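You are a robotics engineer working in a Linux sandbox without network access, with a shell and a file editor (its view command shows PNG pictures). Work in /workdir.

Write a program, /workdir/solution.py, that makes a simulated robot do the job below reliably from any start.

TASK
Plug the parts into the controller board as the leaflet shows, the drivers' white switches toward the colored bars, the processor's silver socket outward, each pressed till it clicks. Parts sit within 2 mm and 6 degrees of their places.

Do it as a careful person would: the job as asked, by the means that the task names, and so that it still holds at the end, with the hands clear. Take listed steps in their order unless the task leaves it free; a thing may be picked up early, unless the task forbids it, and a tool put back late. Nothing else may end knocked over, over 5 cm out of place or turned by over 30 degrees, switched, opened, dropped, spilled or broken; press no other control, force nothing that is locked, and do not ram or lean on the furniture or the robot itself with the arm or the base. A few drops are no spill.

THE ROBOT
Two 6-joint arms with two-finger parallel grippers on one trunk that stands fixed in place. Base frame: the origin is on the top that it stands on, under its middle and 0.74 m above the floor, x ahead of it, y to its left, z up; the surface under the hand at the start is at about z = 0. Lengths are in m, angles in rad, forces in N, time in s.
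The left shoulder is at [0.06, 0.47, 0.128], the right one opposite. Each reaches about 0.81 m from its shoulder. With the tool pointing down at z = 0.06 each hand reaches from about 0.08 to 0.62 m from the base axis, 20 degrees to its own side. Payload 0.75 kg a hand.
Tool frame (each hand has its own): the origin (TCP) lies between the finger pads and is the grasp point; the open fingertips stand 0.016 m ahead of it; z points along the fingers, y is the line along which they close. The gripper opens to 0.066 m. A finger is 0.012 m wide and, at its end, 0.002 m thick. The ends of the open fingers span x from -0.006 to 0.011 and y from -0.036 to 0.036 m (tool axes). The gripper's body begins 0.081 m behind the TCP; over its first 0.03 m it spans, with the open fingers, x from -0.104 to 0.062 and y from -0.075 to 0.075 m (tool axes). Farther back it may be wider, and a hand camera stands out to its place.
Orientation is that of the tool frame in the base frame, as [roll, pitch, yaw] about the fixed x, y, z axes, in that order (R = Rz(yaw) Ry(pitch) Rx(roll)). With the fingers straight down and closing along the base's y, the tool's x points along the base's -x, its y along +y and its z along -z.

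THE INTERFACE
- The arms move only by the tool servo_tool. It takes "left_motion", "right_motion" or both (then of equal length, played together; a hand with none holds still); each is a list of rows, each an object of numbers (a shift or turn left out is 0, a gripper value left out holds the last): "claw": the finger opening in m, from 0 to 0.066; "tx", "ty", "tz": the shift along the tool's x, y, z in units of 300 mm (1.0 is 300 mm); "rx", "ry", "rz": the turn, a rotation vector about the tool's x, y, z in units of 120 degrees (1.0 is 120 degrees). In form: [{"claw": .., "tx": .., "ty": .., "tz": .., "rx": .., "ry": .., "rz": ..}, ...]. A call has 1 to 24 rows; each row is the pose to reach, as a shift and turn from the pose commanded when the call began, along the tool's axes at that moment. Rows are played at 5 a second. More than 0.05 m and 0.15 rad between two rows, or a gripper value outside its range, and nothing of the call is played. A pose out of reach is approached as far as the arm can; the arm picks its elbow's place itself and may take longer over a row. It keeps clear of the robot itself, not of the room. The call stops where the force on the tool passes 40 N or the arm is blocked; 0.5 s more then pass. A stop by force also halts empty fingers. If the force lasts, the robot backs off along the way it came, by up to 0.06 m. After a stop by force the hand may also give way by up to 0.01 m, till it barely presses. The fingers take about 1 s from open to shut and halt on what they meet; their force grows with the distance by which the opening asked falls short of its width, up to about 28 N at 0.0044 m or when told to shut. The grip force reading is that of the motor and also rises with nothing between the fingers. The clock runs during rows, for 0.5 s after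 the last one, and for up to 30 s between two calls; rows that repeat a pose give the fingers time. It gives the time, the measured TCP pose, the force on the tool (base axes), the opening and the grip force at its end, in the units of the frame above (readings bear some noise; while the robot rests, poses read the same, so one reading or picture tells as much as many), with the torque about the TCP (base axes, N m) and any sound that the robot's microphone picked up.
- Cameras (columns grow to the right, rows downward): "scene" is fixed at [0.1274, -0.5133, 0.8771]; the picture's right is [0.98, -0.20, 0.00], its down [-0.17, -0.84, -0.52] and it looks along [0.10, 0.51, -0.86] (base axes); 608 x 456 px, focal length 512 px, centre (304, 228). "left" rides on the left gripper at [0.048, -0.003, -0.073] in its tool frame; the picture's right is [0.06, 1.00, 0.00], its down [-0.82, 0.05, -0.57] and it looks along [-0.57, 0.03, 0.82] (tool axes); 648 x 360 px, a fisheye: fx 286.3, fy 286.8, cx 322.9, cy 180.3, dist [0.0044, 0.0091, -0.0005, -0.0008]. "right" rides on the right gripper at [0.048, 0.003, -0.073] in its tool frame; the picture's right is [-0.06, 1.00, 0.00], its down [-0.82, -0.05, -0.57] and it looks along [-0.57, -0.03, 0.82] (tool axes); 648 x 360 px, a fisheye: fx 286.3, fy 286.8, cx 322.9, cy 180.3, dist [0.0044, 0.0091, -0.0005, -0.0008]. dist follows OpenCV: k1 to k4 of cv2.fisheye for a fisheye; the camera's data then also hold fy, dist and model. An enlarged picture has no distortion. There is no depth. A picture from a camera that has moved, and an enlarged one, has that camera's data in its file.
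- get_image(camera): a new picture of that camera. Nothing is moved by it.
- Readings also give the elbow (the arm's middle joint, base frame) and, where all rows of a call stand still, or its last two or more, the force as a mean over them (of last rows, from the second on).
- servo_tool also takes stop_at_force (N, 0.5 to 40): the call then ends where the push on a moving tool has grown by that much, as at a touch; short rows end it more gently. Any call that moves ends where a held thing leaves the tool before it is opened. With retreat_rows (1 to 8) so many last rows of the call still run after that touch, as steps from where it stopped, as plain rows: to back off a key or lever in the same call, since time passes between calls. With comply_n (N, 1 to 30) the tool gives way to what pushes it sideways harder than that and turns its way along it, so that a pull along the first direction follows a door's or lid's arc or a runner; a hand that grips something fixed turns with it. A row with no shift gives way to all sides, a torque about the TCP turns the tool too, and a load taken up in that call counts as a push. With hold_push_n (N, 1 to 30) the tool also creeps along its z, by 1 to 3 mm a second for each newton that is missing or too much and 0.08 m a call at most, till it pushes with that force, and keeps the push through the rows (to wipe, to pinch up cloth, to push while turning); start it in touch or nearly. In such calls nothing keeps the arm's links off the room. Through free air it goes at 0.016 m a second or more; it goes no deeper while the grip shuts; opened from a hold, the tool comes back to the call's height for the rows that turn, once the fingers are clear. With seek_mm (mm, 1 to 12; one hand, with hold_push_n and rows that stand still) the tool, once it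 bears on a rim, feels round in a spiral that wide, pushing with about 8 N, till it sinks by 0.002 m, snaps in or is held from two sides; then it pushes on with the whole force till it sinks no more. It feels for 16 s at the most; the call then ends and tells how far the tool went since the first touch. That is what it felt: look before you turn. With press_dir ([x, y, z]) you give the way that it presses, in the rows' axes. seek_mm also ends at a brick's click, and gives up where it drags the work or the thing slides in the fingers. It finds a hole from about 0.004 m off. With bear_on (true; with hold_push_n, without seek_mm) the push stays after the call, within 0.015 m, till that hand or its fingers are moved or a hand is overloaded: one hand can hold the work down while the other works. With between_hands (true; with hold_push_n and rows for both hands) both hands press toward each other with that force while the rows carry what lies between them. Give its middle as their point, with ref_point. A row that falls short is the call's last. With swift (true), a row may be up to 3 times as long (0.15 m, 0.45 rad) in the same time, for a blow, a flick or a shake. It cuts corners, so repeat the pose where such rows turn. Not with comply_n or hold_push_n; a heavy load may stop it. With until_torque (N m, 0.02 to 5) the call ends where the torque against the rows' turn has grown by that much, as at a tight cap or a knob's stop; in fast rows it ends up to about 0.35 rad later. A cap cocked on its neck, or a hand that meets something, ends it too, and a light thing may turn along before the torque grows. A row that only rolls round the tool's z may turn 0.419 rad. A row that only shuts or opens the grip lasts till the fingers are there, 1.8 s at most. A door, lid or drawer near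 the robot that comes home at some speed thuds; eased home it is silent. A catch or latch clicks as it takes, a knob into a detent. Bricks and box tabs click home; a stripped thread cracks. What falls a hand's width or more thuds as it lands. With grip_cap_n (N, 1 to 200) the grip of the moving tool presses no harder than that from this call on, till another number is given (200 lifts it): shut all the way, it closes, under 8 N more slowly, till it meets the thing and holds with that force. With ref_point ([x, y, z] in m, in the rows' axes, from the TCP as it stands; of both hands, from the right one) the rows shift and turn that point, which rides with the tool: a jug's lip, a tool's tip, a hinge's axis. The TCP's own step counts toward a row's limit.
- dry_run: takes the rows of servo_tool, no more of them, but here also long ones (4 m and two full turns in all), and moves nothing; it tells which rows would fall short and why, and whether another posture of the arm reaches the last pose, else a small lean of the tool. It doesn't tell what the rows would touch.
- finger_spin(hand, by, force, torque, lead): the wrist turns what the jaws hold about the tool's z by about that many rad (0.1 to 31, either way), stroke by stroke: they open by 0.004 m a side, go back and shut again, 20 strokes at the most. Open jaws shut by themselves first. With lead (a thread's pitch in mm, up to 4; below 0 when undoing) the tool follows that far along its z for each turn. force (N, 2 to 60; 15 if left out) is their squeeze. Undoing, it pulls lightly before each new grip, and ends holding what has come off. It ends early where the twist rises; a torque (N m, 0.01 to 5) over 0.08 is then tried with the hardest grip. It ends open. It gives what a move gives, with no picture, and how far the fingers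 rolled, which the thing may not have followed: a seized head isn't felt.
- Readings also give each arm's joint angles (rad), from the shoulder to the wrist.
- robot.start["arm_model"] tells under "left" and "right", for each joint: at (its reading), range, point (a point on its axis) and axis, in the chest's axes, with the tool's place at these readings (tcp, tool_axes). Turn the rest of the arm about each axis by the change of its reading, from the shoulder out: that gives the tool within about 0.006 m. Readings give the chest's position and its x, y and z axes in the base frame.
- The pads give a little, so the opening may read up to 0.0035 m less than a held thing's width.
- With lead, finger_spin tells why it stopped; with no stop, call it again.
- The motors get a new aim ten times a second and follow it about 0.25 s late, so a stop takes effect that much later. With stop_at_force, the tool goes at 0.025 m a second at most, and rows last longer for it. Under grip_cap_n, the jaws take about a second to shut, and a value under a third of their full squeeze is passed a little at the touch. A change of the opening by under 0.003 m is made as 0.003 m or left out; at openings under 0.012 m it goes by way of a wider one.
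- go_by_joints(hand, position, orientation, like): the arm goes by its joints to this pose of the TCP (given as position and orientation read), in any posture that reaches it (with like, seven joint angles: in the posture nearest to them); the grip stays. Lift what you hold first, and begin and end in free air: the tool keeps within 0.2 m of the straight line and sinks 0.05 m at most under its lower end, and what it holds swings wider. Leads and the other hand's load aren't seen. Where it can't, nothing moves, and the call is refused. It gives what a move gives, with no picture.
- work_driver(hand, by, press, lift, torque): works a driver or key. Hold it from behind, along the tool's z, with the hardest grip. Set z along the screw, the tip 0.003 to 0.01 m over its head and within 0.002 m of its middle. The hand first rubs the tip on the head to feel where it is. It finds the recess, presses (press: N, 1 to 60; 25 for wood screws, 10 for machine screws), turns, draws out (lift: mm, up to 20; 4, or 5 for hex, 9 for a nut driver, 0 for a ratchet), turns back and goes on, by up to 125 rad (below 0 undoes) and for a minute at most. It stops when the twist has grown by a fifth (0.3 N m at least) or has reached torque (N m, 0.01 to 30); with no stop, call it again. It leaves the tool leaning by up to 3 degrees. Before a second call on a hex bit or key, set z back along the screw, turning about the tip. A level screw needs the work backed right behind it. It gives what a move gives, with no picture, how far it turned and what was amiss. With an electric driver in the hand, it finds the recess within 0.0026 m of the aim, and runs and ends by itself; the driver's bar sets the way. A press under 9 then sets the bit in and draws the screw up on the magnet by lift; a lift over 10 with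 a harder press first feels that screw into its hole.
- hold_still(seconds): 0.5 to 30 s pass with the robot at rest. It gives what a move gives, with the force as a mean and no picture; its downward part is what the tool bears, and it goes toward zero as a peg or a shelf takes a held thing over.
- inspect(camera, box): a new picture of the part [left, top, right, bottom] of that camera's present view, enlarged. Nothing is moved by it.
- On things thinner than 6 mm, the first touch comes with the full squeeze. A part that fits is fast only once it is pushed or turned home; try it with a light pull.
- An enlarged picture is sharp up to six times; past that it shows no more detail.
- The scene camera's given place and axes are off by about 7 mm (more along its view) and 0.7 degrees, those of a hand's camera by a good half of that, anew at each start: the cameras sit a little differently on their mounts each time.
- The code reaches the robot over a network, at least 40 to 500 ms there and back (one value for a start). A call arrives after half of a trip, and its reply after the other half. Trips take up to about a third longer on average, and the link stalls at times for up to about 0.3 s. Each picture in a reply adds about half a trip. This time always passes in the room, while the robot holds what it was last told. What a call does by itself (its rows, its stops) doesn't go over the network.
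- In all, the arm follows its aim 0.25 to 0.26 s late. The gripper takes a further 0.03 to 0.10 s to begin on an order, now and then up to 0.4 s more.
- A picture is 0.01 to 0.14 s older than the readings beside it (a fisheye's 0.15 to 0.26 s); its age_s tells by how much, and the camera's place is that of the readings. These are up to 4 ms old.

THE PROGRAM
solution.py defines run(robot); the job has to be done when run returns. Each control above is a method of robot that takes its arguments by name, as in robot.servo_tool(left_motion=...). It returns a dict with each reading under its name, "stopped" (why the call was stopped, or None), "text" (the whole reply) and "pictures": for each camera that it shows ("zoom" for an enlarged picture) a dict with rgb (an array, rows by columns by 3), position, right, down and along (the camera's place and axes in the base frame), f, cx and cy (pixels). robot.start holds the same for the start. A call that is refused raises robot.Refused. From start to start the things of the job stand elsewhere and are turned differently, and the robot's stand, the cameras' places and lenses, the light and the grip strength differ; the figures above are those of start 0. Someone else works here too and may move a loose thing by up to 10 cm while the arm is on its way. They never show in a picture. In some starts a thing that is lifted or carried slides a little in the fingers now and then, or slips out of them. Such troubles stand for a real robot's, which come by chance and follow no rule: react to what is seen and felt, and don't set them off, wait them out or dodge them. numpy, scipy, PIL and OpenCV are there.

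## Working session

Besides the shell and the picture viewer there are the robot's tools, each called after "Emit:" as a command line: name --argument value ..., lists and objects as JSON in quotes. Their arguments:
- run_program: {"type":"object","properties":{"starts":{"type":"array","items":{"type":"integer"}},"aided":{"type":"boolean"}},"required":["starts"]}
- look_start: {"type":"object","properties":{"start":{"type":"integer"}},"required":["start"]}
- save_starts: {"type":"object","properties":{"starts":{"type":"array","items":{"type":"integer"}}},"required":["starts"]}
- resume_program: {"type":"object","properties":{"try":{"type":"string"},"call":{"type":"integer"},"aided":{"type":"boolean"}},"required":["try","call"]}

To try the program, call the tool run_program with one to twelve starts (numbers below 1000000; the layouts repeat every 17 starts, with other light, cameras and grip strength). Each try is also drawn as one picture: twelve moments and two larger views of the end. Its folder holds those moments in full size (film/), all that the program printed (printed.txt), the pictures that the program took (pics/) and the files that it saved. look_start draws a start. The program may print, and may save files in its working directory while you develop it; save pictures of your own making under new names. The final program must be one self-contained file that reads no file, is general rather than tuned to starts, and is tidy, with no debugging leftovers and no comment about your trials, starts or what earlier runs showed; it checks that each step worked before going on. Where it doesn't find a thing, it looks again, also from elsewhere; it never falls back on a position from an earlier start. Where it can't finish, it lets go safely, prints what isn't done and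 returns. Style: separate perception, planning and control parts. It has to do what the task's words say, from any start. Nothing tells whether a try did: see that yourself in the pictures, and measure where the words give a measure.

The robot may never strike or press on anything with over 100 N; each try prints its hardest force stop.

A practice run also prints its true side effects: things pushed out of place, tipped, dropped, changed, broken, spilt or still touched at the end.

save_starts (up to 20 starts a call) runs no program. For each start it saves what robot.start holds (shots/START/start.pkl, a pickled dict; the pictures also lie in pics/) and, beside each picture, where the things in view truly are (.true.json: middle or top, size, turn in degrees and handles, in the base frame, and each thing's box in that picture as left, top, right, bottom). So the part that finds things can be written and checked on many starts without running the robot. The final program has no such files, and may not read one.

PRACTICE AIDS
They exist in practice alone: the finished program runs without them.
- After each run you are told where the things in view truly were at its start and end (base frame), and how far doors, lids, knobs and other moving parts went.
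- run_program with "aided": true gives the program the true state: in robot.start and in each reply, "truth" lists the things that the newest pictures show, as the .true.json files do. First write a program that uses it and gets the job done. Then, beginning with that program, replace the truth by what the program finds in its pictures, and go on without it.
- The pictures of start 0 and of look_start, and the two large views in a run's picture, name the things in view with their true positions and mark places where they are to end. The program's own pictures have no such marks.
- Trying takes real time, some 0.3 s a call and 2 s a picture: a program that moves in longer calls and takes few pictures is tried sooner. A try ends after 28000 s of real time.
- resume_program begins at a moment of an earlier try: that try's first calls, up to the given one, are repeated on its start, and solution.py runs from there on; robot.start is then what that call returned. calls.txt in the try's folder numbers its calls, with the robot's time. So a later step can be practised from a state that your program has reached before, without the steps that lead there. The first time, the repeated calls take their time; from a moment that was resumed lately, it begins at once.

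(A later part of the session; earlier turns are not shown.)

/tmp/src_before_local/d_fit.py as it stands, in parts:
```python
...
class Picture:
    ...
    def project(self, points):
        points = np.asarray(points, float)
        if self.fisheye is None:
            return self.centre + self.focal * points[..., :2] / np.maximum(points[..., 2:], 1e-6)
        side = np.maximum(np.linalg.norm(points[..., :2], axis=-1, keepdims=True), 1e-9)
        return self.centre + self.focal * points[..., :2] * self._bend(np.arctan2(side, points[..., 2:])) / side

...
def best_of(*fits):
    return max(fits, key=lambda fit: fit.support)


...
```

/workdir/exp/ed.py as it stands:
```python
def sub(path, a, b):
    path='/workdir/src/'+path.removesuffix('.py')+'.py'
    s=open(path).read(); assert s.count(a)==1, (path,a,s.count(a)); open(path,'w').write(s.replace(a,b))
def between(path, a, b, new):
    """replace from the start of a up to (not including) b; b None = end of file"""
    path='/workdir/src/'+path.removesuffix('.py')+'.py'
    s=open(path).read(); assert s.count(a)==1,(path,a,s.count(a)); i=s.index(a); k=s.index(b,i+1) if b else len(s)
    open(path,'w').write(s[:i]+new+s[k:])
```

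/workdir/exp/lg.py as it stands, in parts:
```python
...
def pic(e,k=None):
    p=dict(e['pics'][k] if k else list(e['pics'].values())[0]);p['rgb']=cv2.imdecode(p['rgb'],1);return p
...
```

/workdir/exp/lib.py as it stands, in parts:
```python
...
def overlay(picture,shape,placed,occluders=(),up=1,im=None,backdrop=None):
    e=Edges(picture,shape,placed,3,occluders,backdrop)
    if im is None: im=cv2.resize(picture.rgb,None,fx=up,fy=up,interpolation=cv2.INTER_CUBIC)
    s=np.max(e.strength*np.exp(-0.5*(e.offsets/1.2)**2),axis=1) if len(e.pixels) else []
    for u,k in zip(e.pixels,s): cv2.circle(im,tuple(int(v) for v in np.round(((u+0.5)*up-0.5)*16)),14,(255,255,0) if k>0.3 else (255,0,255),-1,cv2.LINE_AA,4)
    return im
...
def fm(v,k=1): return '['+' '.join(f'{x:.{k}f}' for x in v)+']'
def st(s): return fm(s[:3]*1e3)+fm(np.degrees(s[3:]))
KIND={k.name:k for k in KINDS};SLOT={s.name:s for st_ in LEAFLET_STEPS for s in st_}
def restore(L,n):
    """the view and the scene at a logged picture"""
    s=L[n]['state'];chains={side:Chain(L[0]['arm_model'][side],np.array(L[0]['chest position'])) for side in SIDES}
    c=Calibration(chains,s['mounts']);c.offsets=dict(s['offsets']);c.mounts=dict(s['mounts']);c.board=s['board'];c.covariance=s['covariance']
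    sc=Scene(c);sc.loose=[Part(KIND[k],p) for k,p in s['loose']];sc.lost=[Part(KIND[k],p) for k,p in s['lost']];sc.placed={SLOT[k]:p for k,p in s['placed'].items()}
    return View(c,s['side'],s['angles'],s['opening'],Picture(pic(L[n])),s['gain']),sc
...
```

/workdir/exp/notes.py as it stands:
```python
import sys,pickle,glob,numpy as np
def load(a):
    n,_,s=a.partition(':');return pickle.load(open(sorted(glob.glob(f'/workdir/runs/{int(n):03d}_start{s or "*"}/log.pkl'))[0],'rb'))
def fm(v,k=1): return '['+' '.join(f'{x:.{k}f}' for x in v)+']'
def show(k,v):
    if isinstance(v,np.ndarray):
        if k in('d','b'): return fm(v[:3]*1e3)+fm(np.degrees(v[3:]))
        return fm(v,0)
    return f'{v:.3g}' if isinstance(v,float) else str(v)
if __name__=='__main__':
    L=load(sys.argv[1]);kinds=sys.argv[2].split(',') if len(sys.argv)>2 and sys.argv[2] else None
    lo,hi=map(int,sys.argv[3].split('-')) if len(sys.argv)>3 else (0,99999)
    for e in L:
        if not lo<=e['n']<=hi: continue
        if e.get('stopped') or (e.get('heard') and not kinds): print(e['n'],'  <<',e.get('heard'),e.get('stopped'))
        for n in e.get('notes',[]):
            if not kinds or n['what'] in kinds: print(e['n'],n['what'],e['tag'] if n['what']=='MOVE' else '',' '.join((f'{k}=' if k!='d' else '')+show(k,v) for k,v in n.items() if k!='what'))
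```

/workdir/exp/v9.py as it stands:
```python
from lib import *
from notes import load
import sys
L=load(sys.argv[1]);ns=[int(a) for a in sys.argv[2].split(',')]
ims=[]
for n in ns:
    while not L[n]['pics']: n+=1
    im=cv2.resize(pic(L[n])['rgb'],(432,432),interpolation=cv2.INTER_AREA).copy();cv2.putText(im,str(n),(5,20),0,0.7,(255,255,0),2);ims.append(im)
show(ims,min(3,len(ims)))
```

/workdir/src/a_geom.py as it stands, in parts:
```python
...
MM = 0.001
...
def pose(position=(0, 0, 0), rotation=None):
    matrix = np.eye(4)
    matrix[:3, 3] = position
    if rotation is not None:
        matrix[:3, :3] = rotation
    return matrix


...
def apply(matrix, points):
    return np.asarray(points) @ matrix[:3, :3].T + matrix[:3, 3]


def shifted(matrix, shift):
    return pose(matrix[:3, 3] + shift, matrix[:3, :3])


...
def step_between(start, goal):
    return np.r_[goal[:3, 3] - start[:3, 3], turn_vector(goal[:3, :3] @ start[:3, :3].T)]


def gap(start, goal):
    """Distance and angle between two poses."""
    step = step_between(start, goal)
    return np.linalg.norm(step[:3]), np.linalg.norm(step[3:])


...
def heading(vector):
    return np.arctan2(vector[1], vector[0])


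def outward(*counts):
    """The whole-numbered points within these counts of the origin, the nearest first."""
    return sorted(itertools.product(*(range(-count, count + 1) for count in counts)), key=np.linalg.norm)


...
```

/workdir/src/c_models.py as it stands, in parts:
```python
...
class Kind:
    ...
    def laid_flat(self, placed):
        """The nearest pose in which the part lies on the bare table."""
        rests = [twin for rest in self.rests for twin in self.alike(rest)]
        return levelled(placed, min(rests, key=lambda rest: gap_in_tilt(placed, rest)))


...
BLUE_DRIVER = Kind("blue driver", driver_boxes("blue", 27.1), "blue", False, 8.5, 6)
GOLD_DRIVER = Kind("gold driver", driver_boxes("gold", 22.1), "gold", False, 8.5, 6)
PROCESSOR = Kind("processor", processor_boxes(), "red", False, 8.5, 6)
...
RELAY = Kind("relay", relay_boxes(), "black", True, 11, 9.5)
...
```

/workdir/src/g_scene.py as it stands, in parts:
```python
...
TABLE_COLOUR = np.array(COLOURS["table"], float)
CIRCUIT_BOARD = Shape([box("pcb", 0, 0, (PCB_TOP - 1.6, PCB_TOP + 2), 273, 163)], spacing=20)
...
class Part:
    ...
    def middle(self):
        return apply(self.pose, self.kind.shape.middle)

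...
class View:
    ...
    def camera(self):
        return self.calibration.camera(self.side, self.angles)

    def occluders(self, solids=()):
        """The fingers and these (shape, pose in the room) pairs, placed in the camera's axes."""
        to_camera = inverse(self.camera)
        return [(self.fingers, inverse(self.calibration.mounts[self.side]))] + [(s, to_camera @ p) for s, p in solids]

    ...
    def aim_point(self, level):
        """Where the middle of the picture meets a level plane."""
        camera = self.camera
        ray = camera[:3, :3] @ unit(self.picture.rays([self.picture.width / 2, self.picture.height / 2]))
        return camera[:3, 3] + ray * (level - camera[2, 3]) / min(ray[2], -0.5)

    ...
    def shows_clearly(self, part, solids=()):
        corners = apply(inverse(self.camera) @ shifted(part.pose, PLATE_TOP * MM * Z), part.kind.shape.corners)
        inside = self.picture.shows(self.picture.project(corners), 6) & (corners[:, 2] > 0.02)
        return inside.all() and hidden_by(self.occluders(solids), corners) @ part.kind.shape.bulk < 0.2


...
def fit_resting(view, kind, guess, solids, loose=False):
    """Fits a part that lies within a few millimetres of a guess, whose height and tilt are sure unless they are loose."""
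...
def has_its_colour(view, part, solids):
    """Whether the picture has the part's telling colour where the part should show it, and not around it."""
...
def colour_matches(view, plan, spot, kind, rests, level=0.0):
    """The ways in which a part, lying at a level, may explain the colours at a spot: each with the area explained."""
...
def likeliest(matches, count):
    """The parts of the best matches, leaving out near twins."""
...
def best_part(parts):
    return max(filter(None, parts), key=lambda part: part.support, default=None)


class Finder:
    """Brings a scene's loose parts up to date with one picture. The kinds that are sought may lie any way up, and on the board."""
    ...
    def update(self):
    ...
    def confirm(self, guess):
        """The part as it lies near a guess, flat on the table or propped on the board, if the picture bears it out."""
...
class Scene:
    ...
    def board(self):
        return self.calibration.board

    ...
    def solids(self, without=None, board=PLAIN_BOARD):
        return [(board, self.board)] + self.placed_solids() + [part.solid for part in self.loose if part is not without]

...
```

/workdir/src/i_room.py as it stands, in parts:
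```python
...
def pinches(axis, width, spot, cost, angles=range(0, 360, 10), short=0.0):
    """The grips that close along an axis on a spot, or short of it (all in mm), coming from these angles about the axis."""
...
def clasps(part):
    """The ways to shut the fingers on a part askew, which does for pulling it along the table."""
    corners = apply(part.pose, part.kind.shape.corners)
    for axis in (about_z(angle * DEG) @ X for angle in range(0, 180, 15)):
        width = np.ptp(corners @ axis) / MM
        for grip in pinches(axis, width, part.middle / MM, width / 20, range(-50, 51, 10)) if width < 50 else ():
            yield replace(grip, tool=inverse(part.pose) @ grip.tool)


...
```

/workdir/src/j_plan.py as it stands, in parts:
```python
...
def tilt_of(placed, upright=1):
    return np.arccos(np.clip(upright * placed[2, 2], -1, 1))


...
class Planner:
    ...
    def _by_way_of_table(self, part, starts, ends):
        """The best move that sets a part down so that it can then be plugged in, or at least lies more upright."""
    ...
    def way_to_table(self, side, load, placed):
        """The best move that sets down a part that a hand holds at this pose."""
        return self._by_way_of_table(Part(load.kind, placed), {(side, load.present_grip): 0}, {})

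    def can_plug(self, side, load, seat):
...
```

Emit:
run_program --starts '[311,416,409]' --aided true

```text
start 311: the program ran to its end; ended at 444 s after 206 calls; force stops 0; side effects: none; picture: runs/029_start311/film.png
truly, at the start (base frame, m): blue stepper driver middle [0.507, -0.164, 0.014], turned 75.0 degrees; green terminal block middle [0.56, -0.365, 0.011], turned -123.0 degrees; blue stepper driver middle [0.384, 0.11, 0.014], turned -78.0 degrees; green terminal block middle [0.292, -0.32, 0.011], turned -56.0 degrees; blue stepper driver middle [0.521, 0.031, 0.014], turned 161.0 degrees; green terminal block middle [0.301, -0.494, 0.011], turned 30.0 degrees; gold stepper driver middle [0.256, 0.201, 0.011], turned -95.0 degrees; green terminal block middle [0.184, -0.334, 0.011], turned 106.0 degrees; gold stepper driver middle [0.246, 0.121, 0.011], turned 122.0 degrees; green terminal block middle [0.638, -0.362, 0.011], turned -67.0 degrees; gold stepper driver middle [0.089, 0.022, 0.011], turned 34.0 degrees; green terminal block middle [0.198, -0.208, 0.011], turned 66.0 degrees; red processor module middle [0.318, 0.123, 0.012], turned -16.0 degrees; black relay middle [0.207, 0.023, 0.018], turned -68.0 degrees; red fuse middle [0.243, -0.268, 0.002], turned 39.0 degrees; yellow fuse middle [0.493, -0.272, 0.002], turned 154.0 degrees
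truly, at the end (base frame, m): blue stepper driver middle [0.507, -0.164, 0.014], turned 75.0 degrees; green terminal block middle [0.534, -0.35, 0.011], turned -120.0 degrees; blue stepper driver middle [0.367, 0.09, 0.014], turned -76.0 degrees; green terminal block middle [0.292, -0.32, 0.011], turned -56.0 degrees; blue stepper driver middle [0.521, 0.031, 0.014], turned 161.0 degrees; green terminal block middle [0.301, -0.494, 0.011], turned 30.0 degrees; gold stepper driver middle [0.256, 0.201, 0.011], turned -95.0 degrees; green terminal block middle [0.184, -0.334, 0.011], turned 106.0 degrees; gold stepper driver middle [0.22, 0.105, 0.011], turned 89.0 degrees; green terminal block middle [0.638, -0.362, 0.011], turned -67.0 degrees; gold stepper driver middle [0.089, 0.022, 0.011], turned 34.0 degrees; green terminal block middle [0.172, -0.159, 0.011], turned 66.0 degrees; red processor module middle [0.298, 0.111, 0.012], turned 23.0 degrees; black relay middle [0.207, 0.023, 0.018], turned -68.0 degrees; red fuse middle [0.243, -0.268, 0.002], turned 39.0 degrees; yellow fuse middle [0.493, -0.272, 0.002], turned 154.0 degrees
51 terminal block right tilt 10 askew 55 planned [-15.  26.   0.] off [ 2. -2.  0.] tilt now 0
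75 terminal block right tilt 10 askew 3 planned [-26.  15.   0.] off [-0.  0.  0.] tilt now 0
100 terminal block right tilt 20 askew 24 planned [-15.  26.   0.] off [2. 1. 0.] tilt now 0
124 blue driver left tilt 20 askew 48 planned [-15. -26.   0.] off [-3.  4.  0.] tilt now 0
155 gold driver left tilt 0 askew 59 planned [-26. -15.   0.] off [-0. -1.  0.] tilt now 0
180 processor left tilt 10 askew 31 planned [-26. -15.   0.] off [6. 2. 0.] tilt now 0
205 relay left tilt 10 askew 8 planned [-30.   0.   0.] off [33.  2. -0.] tilt now 0

start 416: the program ran to its end; ended at 412 s after 218 calls; force stops 0; side effects: none; picture: runs/029_start416/film.png
truly, at the start (base frame, m): blue stepper driver middle [0.529, 0.115, 0.014], turned -171.0 degrees; green terminal block middle [0.374, -0.352, 0.011], turned 37.0 degrees; blue stepper driver middle [0.29, 0.271, 0.014], turned -139.0 degrees; green terminal block middle [0.635, -0.284, 0.011], turned -11.0 degrees; blue stepper driver middle [0.195, 0.357, 0.014], turned 159.0 degrees; green terminal block middle [0.25, -0.257, 0.011], turned -171.0 degrees; gold stepper driver middle [0.482, 0.288, 0.011], turned -2.0 degrees; green terminal block middle [0.34, -0.214, 0.011], turned -87.0 degrees; gold stepper driver middle [0.267, 0.191, 0.011], turned -35.0 degrees; green terminal block middle [0.266, 0.1, 0.011], turned -130.0 degrees; gold stepper driver middle [0.326, 0.207, 0.011], turned -114.0 degrees; green terminal block middle [0.491, -0.182, 0.011], turned -106.0 degrees; red processor module middle [0.394, 0.316, 0.012], turned -54.0 degrees; black relay middle [0.47, -0.253, 0.018], turned -65.0 degrees; red fuse middle [0.429, -0.181, 0.002], turned 137.0 degrees; yellow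 fuse middle [0.248, -0.146, 0.002], turned 120.0 degrees
truly, at the end (base frame, m): blue stepper driver middle [0.529, 0.115, 0.014], turned -171.0 degrees; green terminal block middle [0.374, -0.352, 0.011], turned 37.0 degrees; blue stepper driver middle [0.29, 0.271, 0.014], turned -139.0 degrees; green terminal block middle [0.635, -0.284, 0.011], turned -11.0 degrees; blue stepper driver middle [0.18, 0.33, 0.014], turned 180.0 degrees; green terminal block middle [0.239, -0.232, 0.011], turned 178.0 degrees; gold stepper driver middle [0.482, 0.288, 0.011], turned -2.0 degrees; green terminal block middle [0.289, -0.18, 0.011], turned -60.0 degrees; gold stepper driver middle [0.246, 0.179, 0.011], turned -75.0 degrees; green terminal block middle [0.266, 0.1, 0.011], turned -130.0 degrees; gold stepper driver middle [0.326, 0.207, 0.011], turned -114.0 degrees; green terminal block middle [0.491, -0.182, 0.011], turned -106.0 degrees; red processor module middle [0.368, 0.303, 0.012], turned -59.0 degrees; black relay middle [0.446, -0.237, 0.018], turned -65.0 degrees; red fuse middle [0.429, -0.181, 0.002], turned 137.0 degrees; yellow fuse middle [0.248, -0.146, 0.002], turned 120.0 degrees
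51 terminal block right tilt 0 askew 26 planned [-26.  15.   0.] off [ 2. -1.  0.] tilt now 0
74 terminal block right tilt 0 askew 26 planned [-26.  15.   0.] off [0. 3. 0.] tilt now 0
99 terminal block right tilt 20 askew 80 planned [-15.  26.   0.] off [ 4. -1.  0.] tilt now 0
122 blue driver left tilt 0 askew 21 planned [-15. -26.   0.] off [ 2. -2.  0.] tilt now 0
147 gold driver left tilt 10 askew 49 planned [-26. -15.   0.] off [6. 3. 0.] tilt now 0
172 processor left tilt 20 askew 84 planned [-26. -15.   0.] off [0. 1. 0.] tilt now 0
195 relay right tilt 0 askew 35 planned [-26.  15.   0.] off [ 1. -0.  0.] tilt now 0

start 409: the program ran to its end; ended at 530 s after 224 calls; force stops 0; side effects: none; picture: runs/029_start409/film.png
truly, at the start (base frame, m): blue stepper driver middle [0.552, 0.285, 0.014], turned 62.0 degrees; green terminal block middle [0.138, -0.176, 0.011], turned -37.0 degrees; blue stepper driver middle [0.217, 0.282, 0.014], turned 104.0 degrees; green terminal block middle [0.504, -0.119, 0.011], turned -42.0 degrees; blue stepper driver middle [0.412, 0.183, 0.014], turned 7.0 degrees; green terminal block middle [0.245, -0.012, 0.011], turned 111.0 degrees; gold stepper driver middle [0.36, 0.201, 0.011], turned 76.0 degrees; green terminal block middle [0.272, -0.295, 0.011], turned -102.0 degrees; gold stepper driver middle [0.255, 0.139, 0.011], turned 83.0 degrees; green terminal block middle [0.344, -0.334, 0.011], turned -117.0 degrees; gold stepper driver middle [0.125, 0.07, 0.011], turned 153.0 degrees; green terminal block middle [0.357, -0.239, 0.011], turned -170.0 degrees; red processor module middle [0.263, 0.049, 0.012], turned 13.0 degrees; black relay middle [0.258, -0.201, 0.018], turned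 66.0 degrees; red fuse middle [0.566, -0.293, 0.002], turned 31.0 degrees; yellow fuse middle [0.117, -0.107, 0.002], turned -142.0 degrees
truly, at the end (base frame, m): blue stepper driver middle [0.527, 0.264, 0.014], turned 13.0 degrees; green terminal block middle [0.138, -0.176, 0.011], turned -37.0 degrees; blue stepper driver middle [0.217, 0.282, 0.014], turned 104.0 degrees; green terminal block middle [0.492, -0.12, 0.011], turned -45.0 degrees; blue stepper driver middle [0.412, 0.183, 0.014], turned 7.0 degrees; green terminal block middle [0.245, -0.012, 0.011], turned 111.0 degrees; gold stepper driver middle [0.336, 0.185, 0.011], turned 90.0 degrees; green terminal block middle [0.272, -0.295, 0.011], turned -102.0 degrees; gold stepper driver middle [0.255, 0.139, 0.011], turned 83.0 degrees; gold stepper driver middle [0.125, 0.07, 0.011], turned 153.0 degrees; green terminal block middle [0.357, -0.239, 0.011], turned -170.0 degrees; red processor module middle [0.246, 0.02, 0.012], turned 13.0 degrees; black relay middle [0.232, -0.186, 0.018], turned 59.0 degrees; red fuse middle [0.566, -0.293, 0.002], turned 31.0 degrees; yellow fuse middle [0.117, -0.107, 0.002], turned -142.0 degrees; fuse stand middle [0.245, -0.1, 0.006], turned -90.0 degrees
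51 terminal block right tilt 0 askew 87 planned [  0. -30.   0.] off [1. 3. 0.] tilt now 0
75 terminal block right tilt 0 askew 72 planned [-26.  15.   0.] off [0. 0. 0.] tilt now 0
100 terminal block right tilt 0 askew 45 planned [-15.  26.   0.] off [ 2. -0.  0.] tilt now 0
124 blue driver left tilt 10 askew 42 planned [-26. -15.   0.] off [ 2. -6.  0.] tilt now 0
150 gold driver left tilt 0 askew 13 planned [-26. -15.   0.] off [ 1. -0.  0.] tilt now 0
174 processor left tilt 10 askew 17 planned [-29.   0.  -2.] off [ 14. -30.   0.] tilt now 0
199 relay right tilt 10 askew 84 planned [-26.  15.   0.] off [-0. -1.  0.] tilt now 0
```

```bash
cd /workdir/exp; python - <<'E'
from lib import *
from notes import load
for run,kind,lo in(('29:311','relay',198),('29:409','processor',168)):
    L=load(run)
    for e in L[lo:lo+32]:
        if 'state' in e: print(run,e['n'],[(fm(p[:3,3]*1e3,0),round(np.degrees(heading(p[:,0]))),round(np.degrees(tilt_of(p)))) for k,p in e['state']['loose'] if k==kind],[n for n in e.get('notes',[]) if n['what']=='x'])
E
rm -f ../tmp/a.png; python v9.py 29:311 203,205,206; sed -n '/^class Scene/,$p' ../src/g_scene.py; sed -n '/^def fit_resting/,/^class Scene/p' ../src/g_scene.py
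```

```text
29:311 204 [('[206 19 0]', 112, 0)] []
29:311 206 [('[206 19 0]', 112, 0)] []
29:409 173 [('[264 52 2]', 13, 3)] []
29:409 176 [('[264 52 2]', 13, 3)] []
29:409 198 [] []
class Scene:
    """What is known of the board, the parts on it and the parts around it."""

    def __init__(self, calibration):
        self.calibration, self.ground = calibration, Ground()
        self.loose = []
        self.lost = []        # the parts that have vanished, as they were last seen
        self.placed = {}      # the slots that hold a part, with the pose of each on the board
        self.clicked = set()

    @property
    def board(self):
        return self.calibration.board

    def placed_solids(self, without=None):
        return [(slot.kind.shape, self.board @ seat) for slot, seat in self.placed.items() if slot is not without]

    def solids(self, without=None, board=PLAIN_BOARD):
        return [(board, self.board)] + self.placed_solids() + [part.solid for part in self.loose if part is not without]

    def floor(self, points):
        """The height of what bears each of these points: the table, the board's plate, its circuit board or a plugged part."""
        above, reach = points.mean(axis=0) + 20 * Z, np.inf
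        rays = points * (1, 1, 0) - above
        for shape, placed in [(PLAIN_BOARD, self.board)] + self.placed_solids():
            reach = np.minimum(reach, shape.cast(apply(inverse(placed), above), rays @ placed[:3, :3])[0])
        heights = above[2] * (1 - np.minimum(reach, 1))
        return np.where(points[:, 2] < (PCB_TOP - 1.6) * MM, np.minimum(heights, PLATE_TOP * MM), heights)

    def take_in(self, view, sought=()):
        """Brings the loose parts and the ground up to date with a picture."""
        Finder(self, view, sought).update()
        self.ground.add(view, self.solids(board=BOARD_OUTLINE))
def fit_resting(view, kind, guess, solids, loose=False):
    """Fits a part that lies within a few millimetres of a guess, whose height and tilt are sure unless they are loose."""
    axes = turned_twice(view.camera[:3, :3].T)
    height, tilt = (0.004, 0.25) if loose else (0.002, 0.015)
    prior = axes @ stiffness([0.01, 0.01, height], [tilt, tilt, 0.3]) @ axes.T
    backdrop = TABLE_COLOUR if is_level_with(guess, kind.laid_flat(guess)) else None
    return fit_pose(view.picture, kind.shape, inverse(view.camera) @ guess, view.reach_for(3 * MM, guess[:3, 3]),
                    prior, view.occluders(solids), backdrop)


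def patches(plan, marked):
    """The marked patches that are of a part's size: the middle of each, and the share of bare table around it."""
    square = np.ones((3, 3), np.uint8)
    marked = cv2.morphologyEx(cv2.morphologyEx(np.uint8(marked), cv2.MORPH_CLOSE, square), cv2.MORPH_OPEN, square)
    _, labels, stats, _ = cv2.connectedComponentsWithStats(marked)
    areas = stats[:, cv2.CC_STAT_AREA] * (plan.cell / MM) ** 2
    for label in np.flatnonzero((areas > 50) & (areas < 4500)):
        patch = np.uint8(labels == label)
        ring = (cv2.dilate(patch, square, iterations=int(0.014 / plan.cell)) > patch) & plan.valid
        if label and ring.any():
            yield plan.grid[patch > 0].mean(axis=0), np.mean(plan.table_cost[ring] < 0.5)


def traced(view, part, solids):
    """A grid over the part's place in the picture: its colours, the model's box there (-1: none), and if in sight."""
    shape, placed = part.kind.shape, inverse(view.camera) @ part.pose
    corners = view.picture.project(apply(placed, shape.corners))
    rim = view.pixels_for(0.004, part.middle)
    pixels = np.stack(np.meshgrid(*np.linspace(corners.min(axis=0) - rim, corners.max(axis=0) + rim, 40).T), axis=-1)
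    rays = view.picture.rays(pixels).reshape(-1, 3)
    reach, which, _ = shape.cast(inverse(placed)[:3, 3], rays @ placed[:3, :3], prints=True)
    hidden = hidden_by(view.occluders(solids), rays * np.minimum(reach, 1)[:, None]).reshape(40, 40)
    return view.picture.sample(pixels) * view.gain, which.reshape(40, 40), view.picture.shows(pixels) & ~hidden


def has_its_colour(view, part, solids):
    """Whether the picture has the part's telling colour where the part should show it, and not around it."""
    rgb, which, visible = traced(view, part, solids)
    telling = (part.kind.shape.names[which] == part.kind.colour) & visible
    around = (cv2.dilate(np.uint8(which >= 0), np.ones((5, 5), np.uint8)) == 0) & visible
    own = colour_cost(rgb, part.kind.colour)
    if part.kind is not RELAY and np.sum((colour_cost(rgb, "table") - own)[around] > 0.45) > 0.15 * around.sum():
        return False
    return telling.sum() < 10 or all(own[telling].mean() <= colour_cost(rgb[telling], name).mean() + 0.05
                                     for name in ("table", "green", "blue", "gold", "red"))


def is_gone(view, part, solids):
    """Whether the picture shows bare table over much of the part's place."""
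    rgb, which, visible = traced(view, part, solids)
    inside = (which >= 0) & visible
    return np.sum(colour_cost(rgb[inside], "table") < 0.4) > 0.5 * np.sum(which >= 0)


def covers(view, solid, spot):
    """Whether a thing's outline in the picture holds a point."""
    shape, placed = solid
    eye = apply(inverse(placed), view.camera[:3, 3])
    return shape.bars(eye, apply(inverse(placed), [spot]) - eye)[0]


def colour_matches(view, plan, spot, kind, rests, level=0.0):
    """The ways in which a part, lying at a level, may explain the colours at a spot: each with the area explained."""
    for rest in rests:
        half_turn = kind.symmetric and abs(rest[2, 2]) > 0.99
        for yaw in np.arange(0, 180 if half_turn else 360, 15) * DEG:
            placed = pose(level * Z, about_z(yaw)) @ rest
            placed = shifted(placed, (spot - apply(placed, kind.shape.middle)) * (1, 1, 0))
            area, placed = plan.match(kind.shape, placed, 0.02)
            if area > 40 * MM ** 2 and covers(view, (kind.shape, placed), spot):
                yield area, Part(kind, placed)


def likeliest(matches, count):
    """The parts of the best matches, leaving out near twins."""
    matches, parts = sorted(matches, key=lambda match: -match[0]), []
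    for area, part in matches:
        is_new = all(part.kind is not other.kind or gap(part.pose, other.pose)[1] > 20 * DEG for other in parts)
        if is_new and len(parts) < count and area > 0.55 * matches[0][0]:
            parts.append(part)
    return parts


def best_part(parts):
    return max(filter(None, parts), key=lambda part: part.support, default=None)


class Finder:
    """Brings a scene's loose parts up to date with one picture. The kinds that are sought may lie any way up, and on the board."""

    def __init__(self, scene, view, sought=()):
        self.scene, self.view, self.sought = scene, view, sought

    def update(self):
        scene, doubtful = self.scene, []
        for part in list(scene.loose):
            others = scene.solids(without=part)
            clear = self.view.shows_clearly(part, others)
            again = self.confirm(part) if clear else None
            if again:
                part.pose, part.support = again.pose, again.support
            elif is_gone(self.view, part, others) or clear and part.support == 0:
                scene.loose.remove(part)
                scene.lost.append(part)
            elif clear:
                doubtful.append(part)
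        scene.loose = [part for part in scene.loose if part not in doubtful]
        self.find_on_table()
        for kind in self.sought:
            self.find_on_board(kind)
        scene.loose += [Part(part.kind, part.pose, 0.0) for part in doubtful if self._is_new(part)]

    def confirm(self, guess):
        """The part as it lies near a guess, flat on the table or propped on the board, if the picture bears it out."""
        view, kind, solids = self.view, guess.kind, self.scene.solids(without=guess)
        rough = fit_resting(view, kind, guess.pose, solids)
        if rough.support < 0.4:
            return None
        flat, inward = kind.laid_flat(guess.pose), unit((self.scene.board[:3, 3] - guess.middle) * (1, 1, 0))
        starts = [] if is_level_with(flat, guess.pose) else [guess.pose]
        for start in (settled(kind.shape, shifted(flat, inward * shift * MM), self.scene.floor) for shift in (-3, 0, 3)):
            if not any(is_level_with(start, other) for other in starts):
                starts.append(view.in_line(Part(kind, start), Part(kind, view.camera @ rough.pose).middle))
        fits = [fit_resting(view, kind, start, solids) for start in starts]
        part = best_part(Part(kind, levelled(view.camera @ fit.pose, start), fit.support) for fit, start in zip(fits, starts))
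        return part if part.support > 0.5 and has_its_colour(view, part, solids) else None

    def find_on_table(self):
        view, tried = self.view, []
        plan = view.plan(view.aim_point(0.008), min(0.3, 1.3 * view.camera[2, 3]), 0.002, self.scene.solids(board=CIRCUIT_BOARD))
        marks = [(plan.table_cost > 0.55) & plan.valid] + [plan.merit(kind.colour) > 0.35 for kind in KINDS]
        for spot, bare in (patch for marked in marks for patch in patches(plan, marked)):
            known = self.scene.solids(board=CIRCUIT_BOARD)
            is_new = all(np.linalg.norm(spot - other) > 0.008 for other in tried)
            if is_new and bare > 0.25 and not any(covers(view, solid, spot) for solid in known):
                tried.append(spot)
                self._identify(spot, view.plan(spot, 0.08, 0.0016, known))

    def _identify(self, spot, plan):
        kinds = [kind for kind in KINDS if np.sum(plan.merit(kind.colour) > 0.3) * plan.cell ** 2 > 30 * MM ** 2]
        matches = [match for kind in kinds for match in
                   colour_matches(self.view, plan, spot, kind, kind.rests if kind in self.sought else [kind.usual_rest])]
        self._accept(best_part(map(self.confirm, likeliest(matches, 12 if self.sought else 6))), 0.55)

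    def find_on_board(self, kind):
        view, scene = self.view, self.scene
        plan = view.plan(view.aim_point(0.018), 0.8 * view.camera[2, 3], 0.0012, [part.solid for part in scene.loose])
        plan.discount([(BOARD, scene.board)] + scene.placed_solids())
        for spot, _ in [*patches(plan, plan.merit(kind.colour) > 0.4), *patches(plan, plan.merit("black") > 0.1)]:
            if covers(view, (BOARD_OUTLINE, scene.board), spot) and not any(covers(view, part.solid, spot) for part in scene.loose):
                guesses = likeliest(colour_matches(view, plan, spot, kind, kind.rests, PCB_TOP * MM), 16)
                parts = filter(None, map(self._tumbled, guesses))
                self._accept(best_part(part for part in parts if plan.mean_merit(*part.solid) > 0.11), 0.6)

    def _tumbled(self, guess):
        """The part as it has come to rest among the sockets near a guess, if the picture bears it out."""
        view, kind, solids = self.view, guess.kind, self.scene.solids()
        starts = [guess.pose, view.in_line(Part(kind, settled(kind.shape, guess.pose, self.scene.floor)), guess.middle)]
        fit = best_of(*(fit_resting(view, kind, start, solids, loose=True) for start in starts))
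        part = Part(kind, view.camera @ fit.pose, fit.support)
        return part if part.support > 0.5 and has_its_colour(view, part, solids) else None

    def _is_new(self, part):
        return all(np.linalg.norm(part.middle - other.middle) > 0.014 for other in self.scene.loose)

    def _accept(self, part, least_support):
        if part and part.support > least_support and self._is_new(part) and self.view.shows_clearly(part, self.scene.solids()):
            self.scene.loose.append(part)


class Ground:
    """What the pictures have shown of the table top: where it is bare, and where something else is."""

    MIDDLE, HALF_SIZE, CELL = np.array([0.36, 0, 0]), 0.722, 0.004

    def __init__(self):
        self.bare = self.seen = False
        self.edges = -0.53, 0.53      # the table's range of y, beyond which there may be walls

    def add(self, view, solids):
        plan = view.plan(self.MIDDLE, self.HALF_SIZE, self.CELL, solids)
        steep = np.linalg.norm((plan.grid - plan.eye)[..., :2], axis=-1) < 1.6 * plan.eye[2]
        self.grid = plan.grid
        self.bare = self.bare | (plan.valid & steep & (plan.table_cost < 0.4))
        self.seen = self.seen | (plan.valid & steep)
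        across = self.grid[self.bare.sum(axis=1) > 25, 0, 1]
        self.edges = across.min(initial=self.edges[0]), across.max(initial=self.edges[1])

    def is_off(self, board):
        return np.any(np.abs(apply(inverse(board), self.grid))[..., :2] > (0.155, 0.1), axis=-1)


class Scene:
```

View /workdir/tmp/a.png

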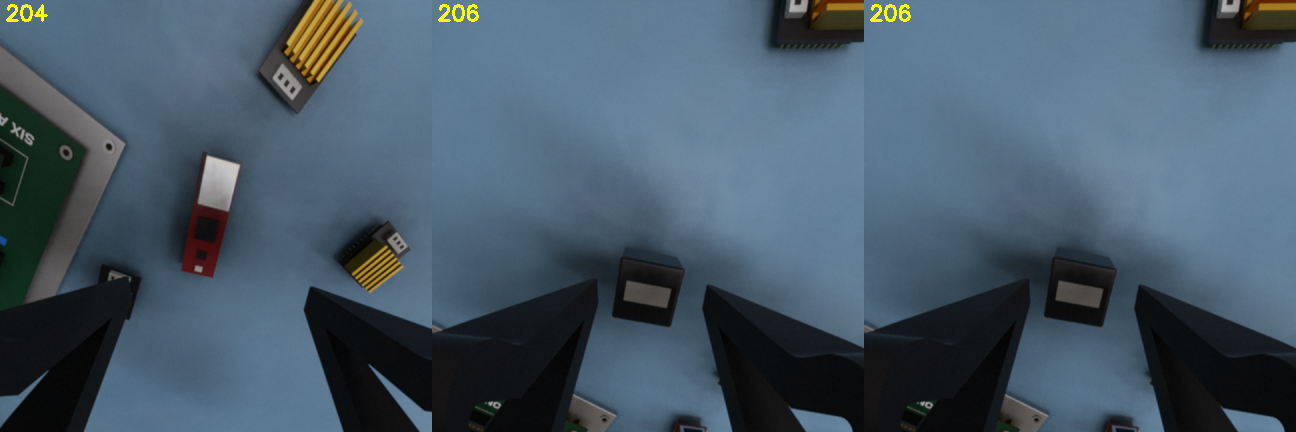

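```bash
cd /workdir/exp; python - <<'E'
from lib import *
from notes import load
L=load('29:311');v,sc=restore(L,206);p=[p for p in sc.loose if p.kind is RELAY][0];solids=sc.solids(without=p)
f=fit_resting(v,RELAY,p.pose,solids);print(f.support,st(step_between(p.pose,v.camera@f.pose)),v.shows_clearly(p,solids))
q=Finder(sc,v).confirm(p);print(q and q.support, has_its_colour(v,Part(RELAY,v.camera@f.pose),solids))
Finder(sc,v).update();print([(fm(p.middle*1e3),p.support,fm(p.pose[:3,0])) for p in sc.loose if p.kind is RELAY])
show([overlay(v.picture,RELAY.shape,f.pose,v.occluders(solids),backdrop=TABLE_COLOUR)],1)
L=load('29:409');v,sc=restore(L,176);p=[p for p in sc.loose if p.kind is PROCESSOR][0];print(fm(p.middle*1e3),fm(sc.board[:3,3]*1e3))
print([(e['n'],n['what'],st(n['d']),n.get('w')) for e in L[170:198] for n in e.get('notes',[]) if n['what'] in('pick','drag')])
E
```

```text
0.338419285232776 [1.2 2.3 -1.5][0.6 0.3 -0.9] True
None True
[('[209.0 21.3 17.9]', 0.8704453282030248, '[-0.4 0.9 0.0]')]
[263.7 52.1 13.3] [387.3 -36.4 0.0]
[(176, 'pick', '[1.0 -0.6 -1.6][-0.4 3.4 0.2]', None), (184, 'drag', '[-1.7 0.3 -0.2][0.2 0.1 -0.2]', 0.0), (185, 'drag', '[-4.3 -0.5 -0.1][0.2 0.1 -0.0]', 0.0), (186, 'drag', '[-7.4 -0.2 -0.4][0.2 0.0 -0.0]', 0.0), (187, 'drag', '[-11.2 0.9 0.0][0.2 0.0 -0.0]', 0.0), (188, 'drag', '[-15.2 0.8 -0.6][0.3 0.1 0.0]', 0.0), (189, 'drag', '[-19.0 0.2 -1.0][0.3 -0.1 0.0]', 0.0), (190, 'drag', '[-23.5 0.3 0.1][0.3 -0.1 0.0]', 0.0), (191, 'drag', '[-27.5 0.4 0.0][0.2 -0.1 0.1]', 0.0), (192, 'drag', '[-30.5 0.6 -0.2][0.2 0.0 -0.2]', 0.0)]
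```

View /workdir/tmp/a.png

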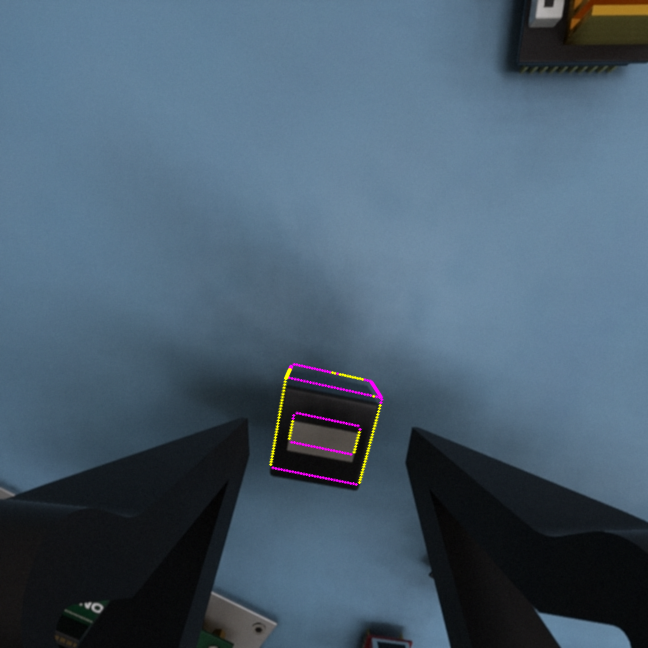

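```bash
cd /workdir/exp; cat > /tmp/x.py <<'E'
from ed import *
sub('i_room',"""    corners = apply(part.pose, part.kind.shape.corners)
    for axis""","""    corners = apply(part.pose, part.kind.shape.corners)
    spot = np.minimum(part.middle, (np.inf, np.inf, corners[:, 2].min() + 8 * MM))
    for axis""")
sub('i_room',"pinches(axis, width, part.middle / MM,","pinches(axis, width, spot / MM,")
E
PYTHONPATH=.:$PYTHONPATH python /tmp/x.py; python x9.py real;  python notes.py 28:401 MOVE,pick,atgrip,held,MISHAP,look 0-600 | grep -B7 -A6 MISHAP | cut -c1-150; python notes.py 28:417 MOVE,pick,atgrip,held,MISHAP,look,dab,push 0-600 | grep -B12 -A3 MISHAP | cut -c1-150;  python notes.py 28:311 MOVE,pick,atgrip,held,MISHAP,look,dab,push 0-900 | grep -B3 -A3 MISHAP | cut -c1-150
```

```text
(np.float64(27.80268229403007), 'right', True, np.float64(0.02505000521465295), np.float64(29.999999999999993), array([ 0.6502, -0.367 ,  0.    ]))
[-28, 3]
224 look  [1.3 -0.9 13.5][-0.0 -0.0 -0.4]
228 held  sup=0.654 [0.0 -0.0 -0.1][-0.0 -0.1 0.0]
228 look  [-0.5 -1.1 3.7][-0.2 -0.1 0.2]
237 MOVE J1 kind=blue driver side=left at=[603 313 14] w=32 tilt=10
241 pick  kind=blue driver sup=0.568 [-0.8 -0.8 -1.1][-0.2 0.2 0.0]
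250 atgrip  [-0.4 -0.5 -1.1][0.0 0.0 -0.0] bias=[-5 -3 7 -5 2 -1] w=29.7
252 held  sup=0.457 [-8.9 3.5 -3.7][-8.4 -12.7 2.5]
252 MISHAP  text=the blue driver does not show as expected in the fingers
256 held  sup=0.363 [1.4 1.9 -3.5][-4.8 -0.1 2.0]
265 MOVE J3 kind=blue driver side=left at=[103 66 14] w=18.1 tilt=10
268 pick  kind=blue driver sup=0.748 [-0.6 -0.4 1.9][-0.9 0.3 -0.2]
276 atgrip  [-0.0 -0.8 -0.4][-0.1 0.1 0.4] bias=[-0 0 1 -3 -0 -1] w=16.8
279 held  sup=0.776 [-0.2 -0.1 -0.1][0.4 -0.6 -0.2]
279 look  [0.4 -0.1 13.6][-0.5 0.7 0.3]
362 look  [-1.6 0.3 11.6][0.3 0.4 -0.3]
366 held  sup=0.822 [-0.0 -0.1 -0.0][0.2 -0.0 0.1]
366 look  [-0.1 0.0 4.6][0.1 0.0 -0.2]
367 dab  [-0.1 -0.1 -0.3][-0.1 0.3 -0.1] f=[-10 13 2]
368 push  n=8 [-0.1 0.3 -1.9][0.0 -0.1 0.0] f=[7 -10 11] click=False
369 push  n=14 [-0.2 0.0 -3.5][0.0 -0.1 0.1] f=[-3 4 10] click=False
370 push  n=20 [-1.5 -0.5 -6.7][-0.0 0.2 0.1] f=[0 -1 15] click=False
371 push  n=26 [-5.5 -0.6 -16.0][-0.0 0.9 -0.1] f=[-0 -0 16] click=False
373 held  sup=0.569 [2.6 1.0 -4.6][-0.7 -4.5 -0.8]
373 look  [-3.5 -1.1 -10.6][-0.9 5.2 0.5]
375 held  sup=0.871 [4.8 -1.0 -5.7][1.0 12.8 0.5]
375 look  [-0.8 -0.8 14.6][0.6 -7.5 -0.0]
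375 MISHAP  text=the gold driver has slid too far in the fingers
382 MOVE J6 kind=gold driver side=right at=[398 -35 24] w=32 tilt=1.21e-06
386 pick  kind=gold driver sup=0.824 [-0.8 -0.1 -0.3][-0.1 -0.7 -0.3]
391 atgrip  [0.5 0.4 1.1][0.1 -0.1 -0.1] bias=[-1 0 -0 2 -1 -2] w=29.9
555 MOVE J6 kind=gold driver side=left at=[261 202 11] w=18.1 tilt=0
558 pick  kind=gold driver sup=0.556 [1.2 0.9 1.2][0.8 -0.5 0.3]
567 atgrip  [1.8 -5.4 5.1][-1.2 -0.6 -0.2] bias=[1 -5 -1 1 1 -4] w=29.9
567 MISHAP  text=the gold driver was not gripped
572 MOVE table kind=gold driver side=left at=[265 201 11] w=18.1 tilt=0
574 pick  kind=gold driver sup=0.828 [0.0 -0.0 0.6][-0.1 0.1 -0.1]
581 atgrip  [0.8 -0.1 -0.2][0.2 0.0 0.0] bias=[-0 -2 -1 -1 -2 -1] w=16.9
```

```bash
cd /workdir/exp; python notes.py 28:417 "" 371-410 | grep -v 'hover\|board' | cut -c1-150; python - <<'E'
from lib import *
from notes import load
ims=[]
for run,n,kind,at in(('28:401',241,BLUE_DRIVER,(.6,.31)),('28:311',558,GOLD_DRIVER,(.26,.2))):
    L=load(run);v,sc=restore(L,n);p=min((p for p in sc.loose if p.kind is kind),key=lambda p:np.linalg.norm(p.middle[:2]-at));solids=sc.solids(without=p)
    f=fit_resting(v,kind,p.pose,solids);print(f.support,st(step_between(p.pose,v.camera@f.pose)))
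    b=best_of(*[fit_resting(v,kind,shifted(p.pose,np.array([a,b,0])*3*MM),solids) for a,b in outward(2,2)]);print(' best',b.support,st(step_between(p.pose,v.camera@b.pose)))
    c=np.int32(v.picture.project(f.pose[:3,3]));im=overlay(v.picture,kind.shape,f.pose,v.occluders(solids),backdrop=TABLE_COLOUR,up=2)
    ims.append(np.ascontiguousarray(im[2*c[1]-216:2*c[1]+216,2*c[0]-216:2*c[0]+216]))
    if n==241: ims.append(cv2.resize(pic(L[252])['rgb'],(432,432)))
L=load('28:417')
ims+=[cv2.resize(pic(L[n])['rgb'],(432,432)) for n in(373,375,386)]
show(ims,3)
E
```

```text
371 push  n=26 [-5.5 -0.6 -16.0][-0.0 0.9 -0.1] f=[-0 -0 16] click=False
373 held  sup=0.569 [2.6 1.0 -4.6][-0.7 -4.5 -0.8]
373 look  [-3.5 -1.1 -10.6][-0.9 5.2 0.5]
375 held  sup=0.871 [4.8 -1.0 -5.7][1.0 12.8 0.5]
375 look  [-0.8 -0.8 14.6][0.6 -7.5 -0.0]
375 MISHAP  text=the gold driver has slid too far in the fingers
378 SEARCH  at=[396 -37 40]
382 MOVE J6 kind=gold driver side=right at=[398 -35 24] w=32 tilt=1.21e-06
386 pick  kind=gold driver sup=0.824 [-0.8 -0.1 -0.3][-0.1 -0.7 -0.3]
391 atgrip  [0.5 0.4 1.1][0.1 -0.1 -0.1] bias=[-1 0 -0 2 -1 -2] w=29.9
393 held  sup=0.82 [-0.4 -0.2 -0.5][-1.8 -2.0 0.8]
393 look  [0.9 -1.4 7.9][1.4 -2.3 -0.7]
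397 held  sup=0.828 [0.1 0.1 0.0][-0.2 0.2 -0.1]
397 look  [0.8 -0.2 3.2][-0.1 0.4 0.2]
398 dab  [-0.2 1.5 -0.1][0.0 0.5 0.2] f=[-6 -8 4]
399 dab  [-1.5 1.5 0.2][-0.1 0.6 0.1] f=[-2 -3 5]
400 dab  [-0.5 0.4 0.4][-0.4 0.5 0.1] f=[-0 -2 4]
401 push  n=8 [-0.7 0.4 -1.1][-0.0 0.3 0.2] f=[-3 -5 6] click=False
402   << snap None
402 push  n=14 [-0.5 -0.0 -5.1][0.1 0.1 0.2] f=[-2 -2 8] click=True
406 socket  sup=0.816 click=True [0.1 0.0 0.4][1.1 -2.1 -0.1]
406 MOVE J6 kind=processor side=left at=[278 255 12] w=15.9 tilt=1.21e-06
409 pick  kind=processor sup=0.807 [0.4 -0.4 -0.4][0.3 0.3 -0.6]
0.5647129088106122 [-0.8 -0.8 -1.0][-0.2 0.2 0.0]
 best 0.5730457722005006 [-0.7 -0.8 -1.1][-0.1 -0.1 -0.0]
0.5569344809349455 [1.2 0.9 1.2][0.8 -0.5 0.3]
 best 0.8368000959015462 [0.7 -6.2 0.6][-0.3 -0.3 0.3]
```

View /workdir/tmp/a.png

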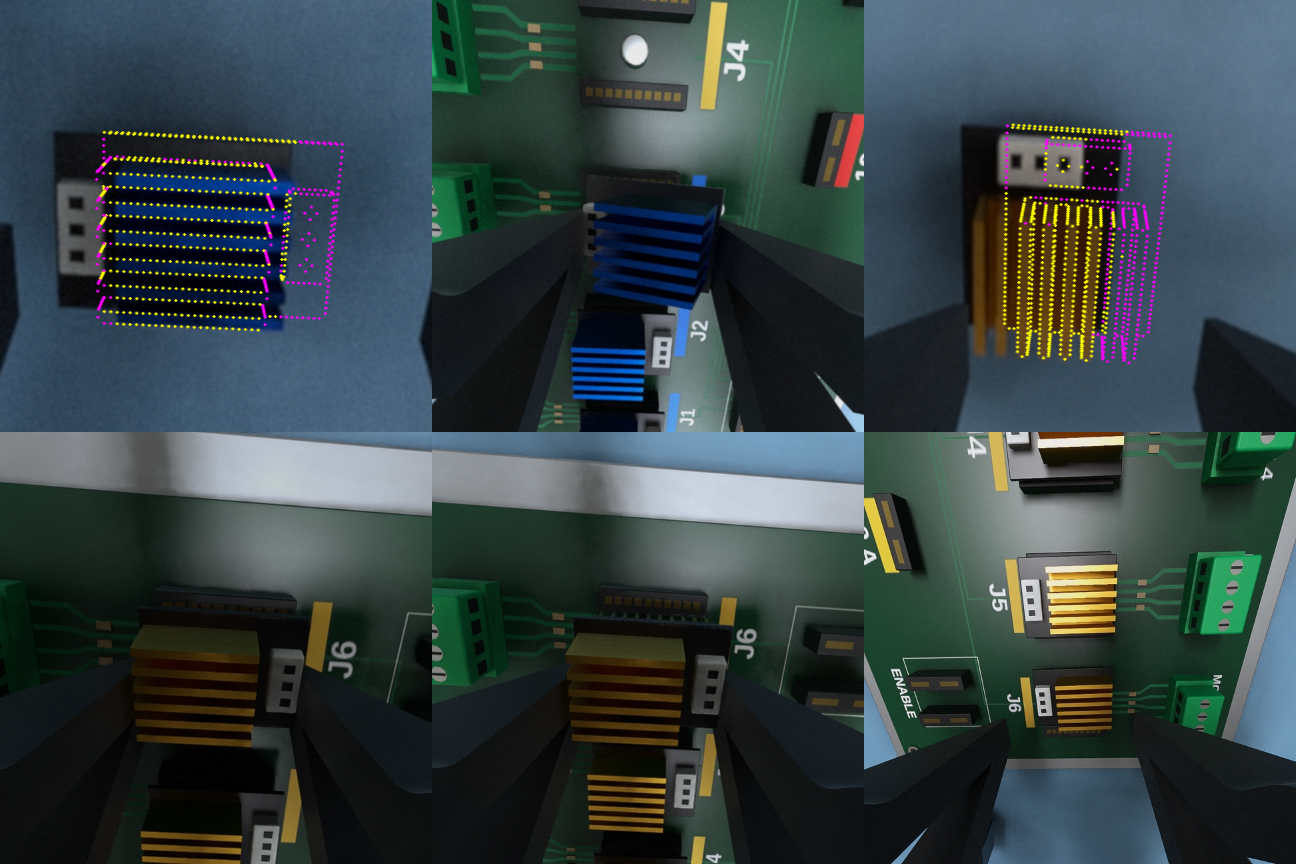

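```bash
cd /workdir/exp; cat > /tmp/x.py <<'E'
from ed import *
sub('g_scene',"""            again = self.confirm(part) if clear else None
            if again:
""","""            again = self.confirm(part) if clear else None
            if again and again.support < 0.75:
                again = self._second_opinion(again, part)
            if again:
""")
sub('g_scene','''    def confirm(self, guess):
        """The part as it lies near a guess, flat on the table or propped on the board, if the picture bears it out."""
        view, kind, solids = self.view, guess.kind, self.scene.solids(without=guess)
''','''    def _second_opinion(self, fitted, known):
        """A fit from a known part's last pose may be a fin's width or half a turn off. This weighs it against fresh ones."""
        plan = self.view.plan(fitted.middle, 0.08, 0.0016, self.scene.solids(without=known, board=CIRCUIT_BOARD))
        matches = colour_matches(self.view, plan, fitted.middle, known.kind, [known.kind.laid_flat(fitted.pose)])
        rival = best_part(self.confirm(guess, known) for guess in likeliest(matches, 4))
        return rival if rival and rival.support > fitted.support + 0.04 else fitted

    def confirm(self, guess, known=None):
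        """The part as it lies near a guess, flat on the table or propped on the board, if the picture bears it out."""
        view, kind, solids = self.view, guess.kind, self.scene.solids(without=known or guess)
''')
sub('j_plan','''        """The best move that sets down a part that a hand holds at this pose."""
        return self._by_way_of_table(Part(load.kind, placed), {(side, load.present_grip): 0}, {})
''','''        """The best move that sets down a part that a hand holds at this pose. If it has slid far in, the fingertips may land first."""
        return self._by_way_of_table(Part(load.kind, placed), {(side, load.present_grip): 0, (side, load.grip): 20}, {})
''')
E
PYTHONPATH=.:$PYTHONPATH python /tmp/x.py; cat > x10.py <<'E'
# replays the approach pictures: support before and after
from lib import *
from notes import load
import sys,time
for run in sys.argv[1:]:
    L=load(run);T=[]
    for e in L:
        for n in e.get('notes',[]):
            if n['what']=='pick':
                v,sc=restore(L,e['n']);aim=v.aim_point(0.01);kind=KIND[n['kind']]
                near=lambda:min((p for p in sc.loose if p.kind is kind),key=lambda p:np.linalg.norm(p.middle-v.camera[:3,3]-0.15*v.camera[:3,2]))
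                before=near().pose;t=time.time();Finder(sc,v).update();T.append(time.time()-t);p=near()
                d,a=gap(before,p.pose)
                if n['sup']<0.66 or p.support<0.66 or a>0.2: print(run,e['n'],kind.name,'%.2f -> %.2f moved %.1f turned %.0f'%(n['sup'],p.support,d*1e3,np.degrees(a)))
    print(run,'time %.2f'%np.mean(T))
E
(python x10.py 28:401 28:311 28:417 28:408 25:311 & python x10.py 28:409 28:10 25:319 25:322 25:313; wait)
```

```text
28:409 time 0.56
28:10 time 0.47
25:319 276 gold driver 0.51 -> 0.90 moved 2.8 turned 3
25:319 329 gold driver 0.66 -> 0.84 moved 2.5 turned 0
25:319 time 0.85
25:322 time 0.79
25:313 time 0.58
28:401 241 blue driver 0.57 -> 0.79 moved 5.9 turned 180
28:401 time 0.49
28:311 558 gold driver 0.56 -> 0.84 moved 6.2 turned 0
28:311 time 0.62
28:417 time 0.79
28:408 time 0.61
25:311 250 blue driver 0.53 -> 0.81 moved 4.9 turned 0
25:311 282 blue driver 0.46 -> 0.81 moved 4.6 turned 0
25:311 299 blue driver 0.62 -> 0.82 moved 3.3 turned 0
25:311 445 gold driver 0.48 -> 0.80 moved 4.5 turned 0
25:311 501 gold driver 0.63 -> 0.80 moved 4.1 turned 0
25:311 517 gold driver 0.61 -> 0.83 moved 3.0 turned 1
25:311 time 0.68
```

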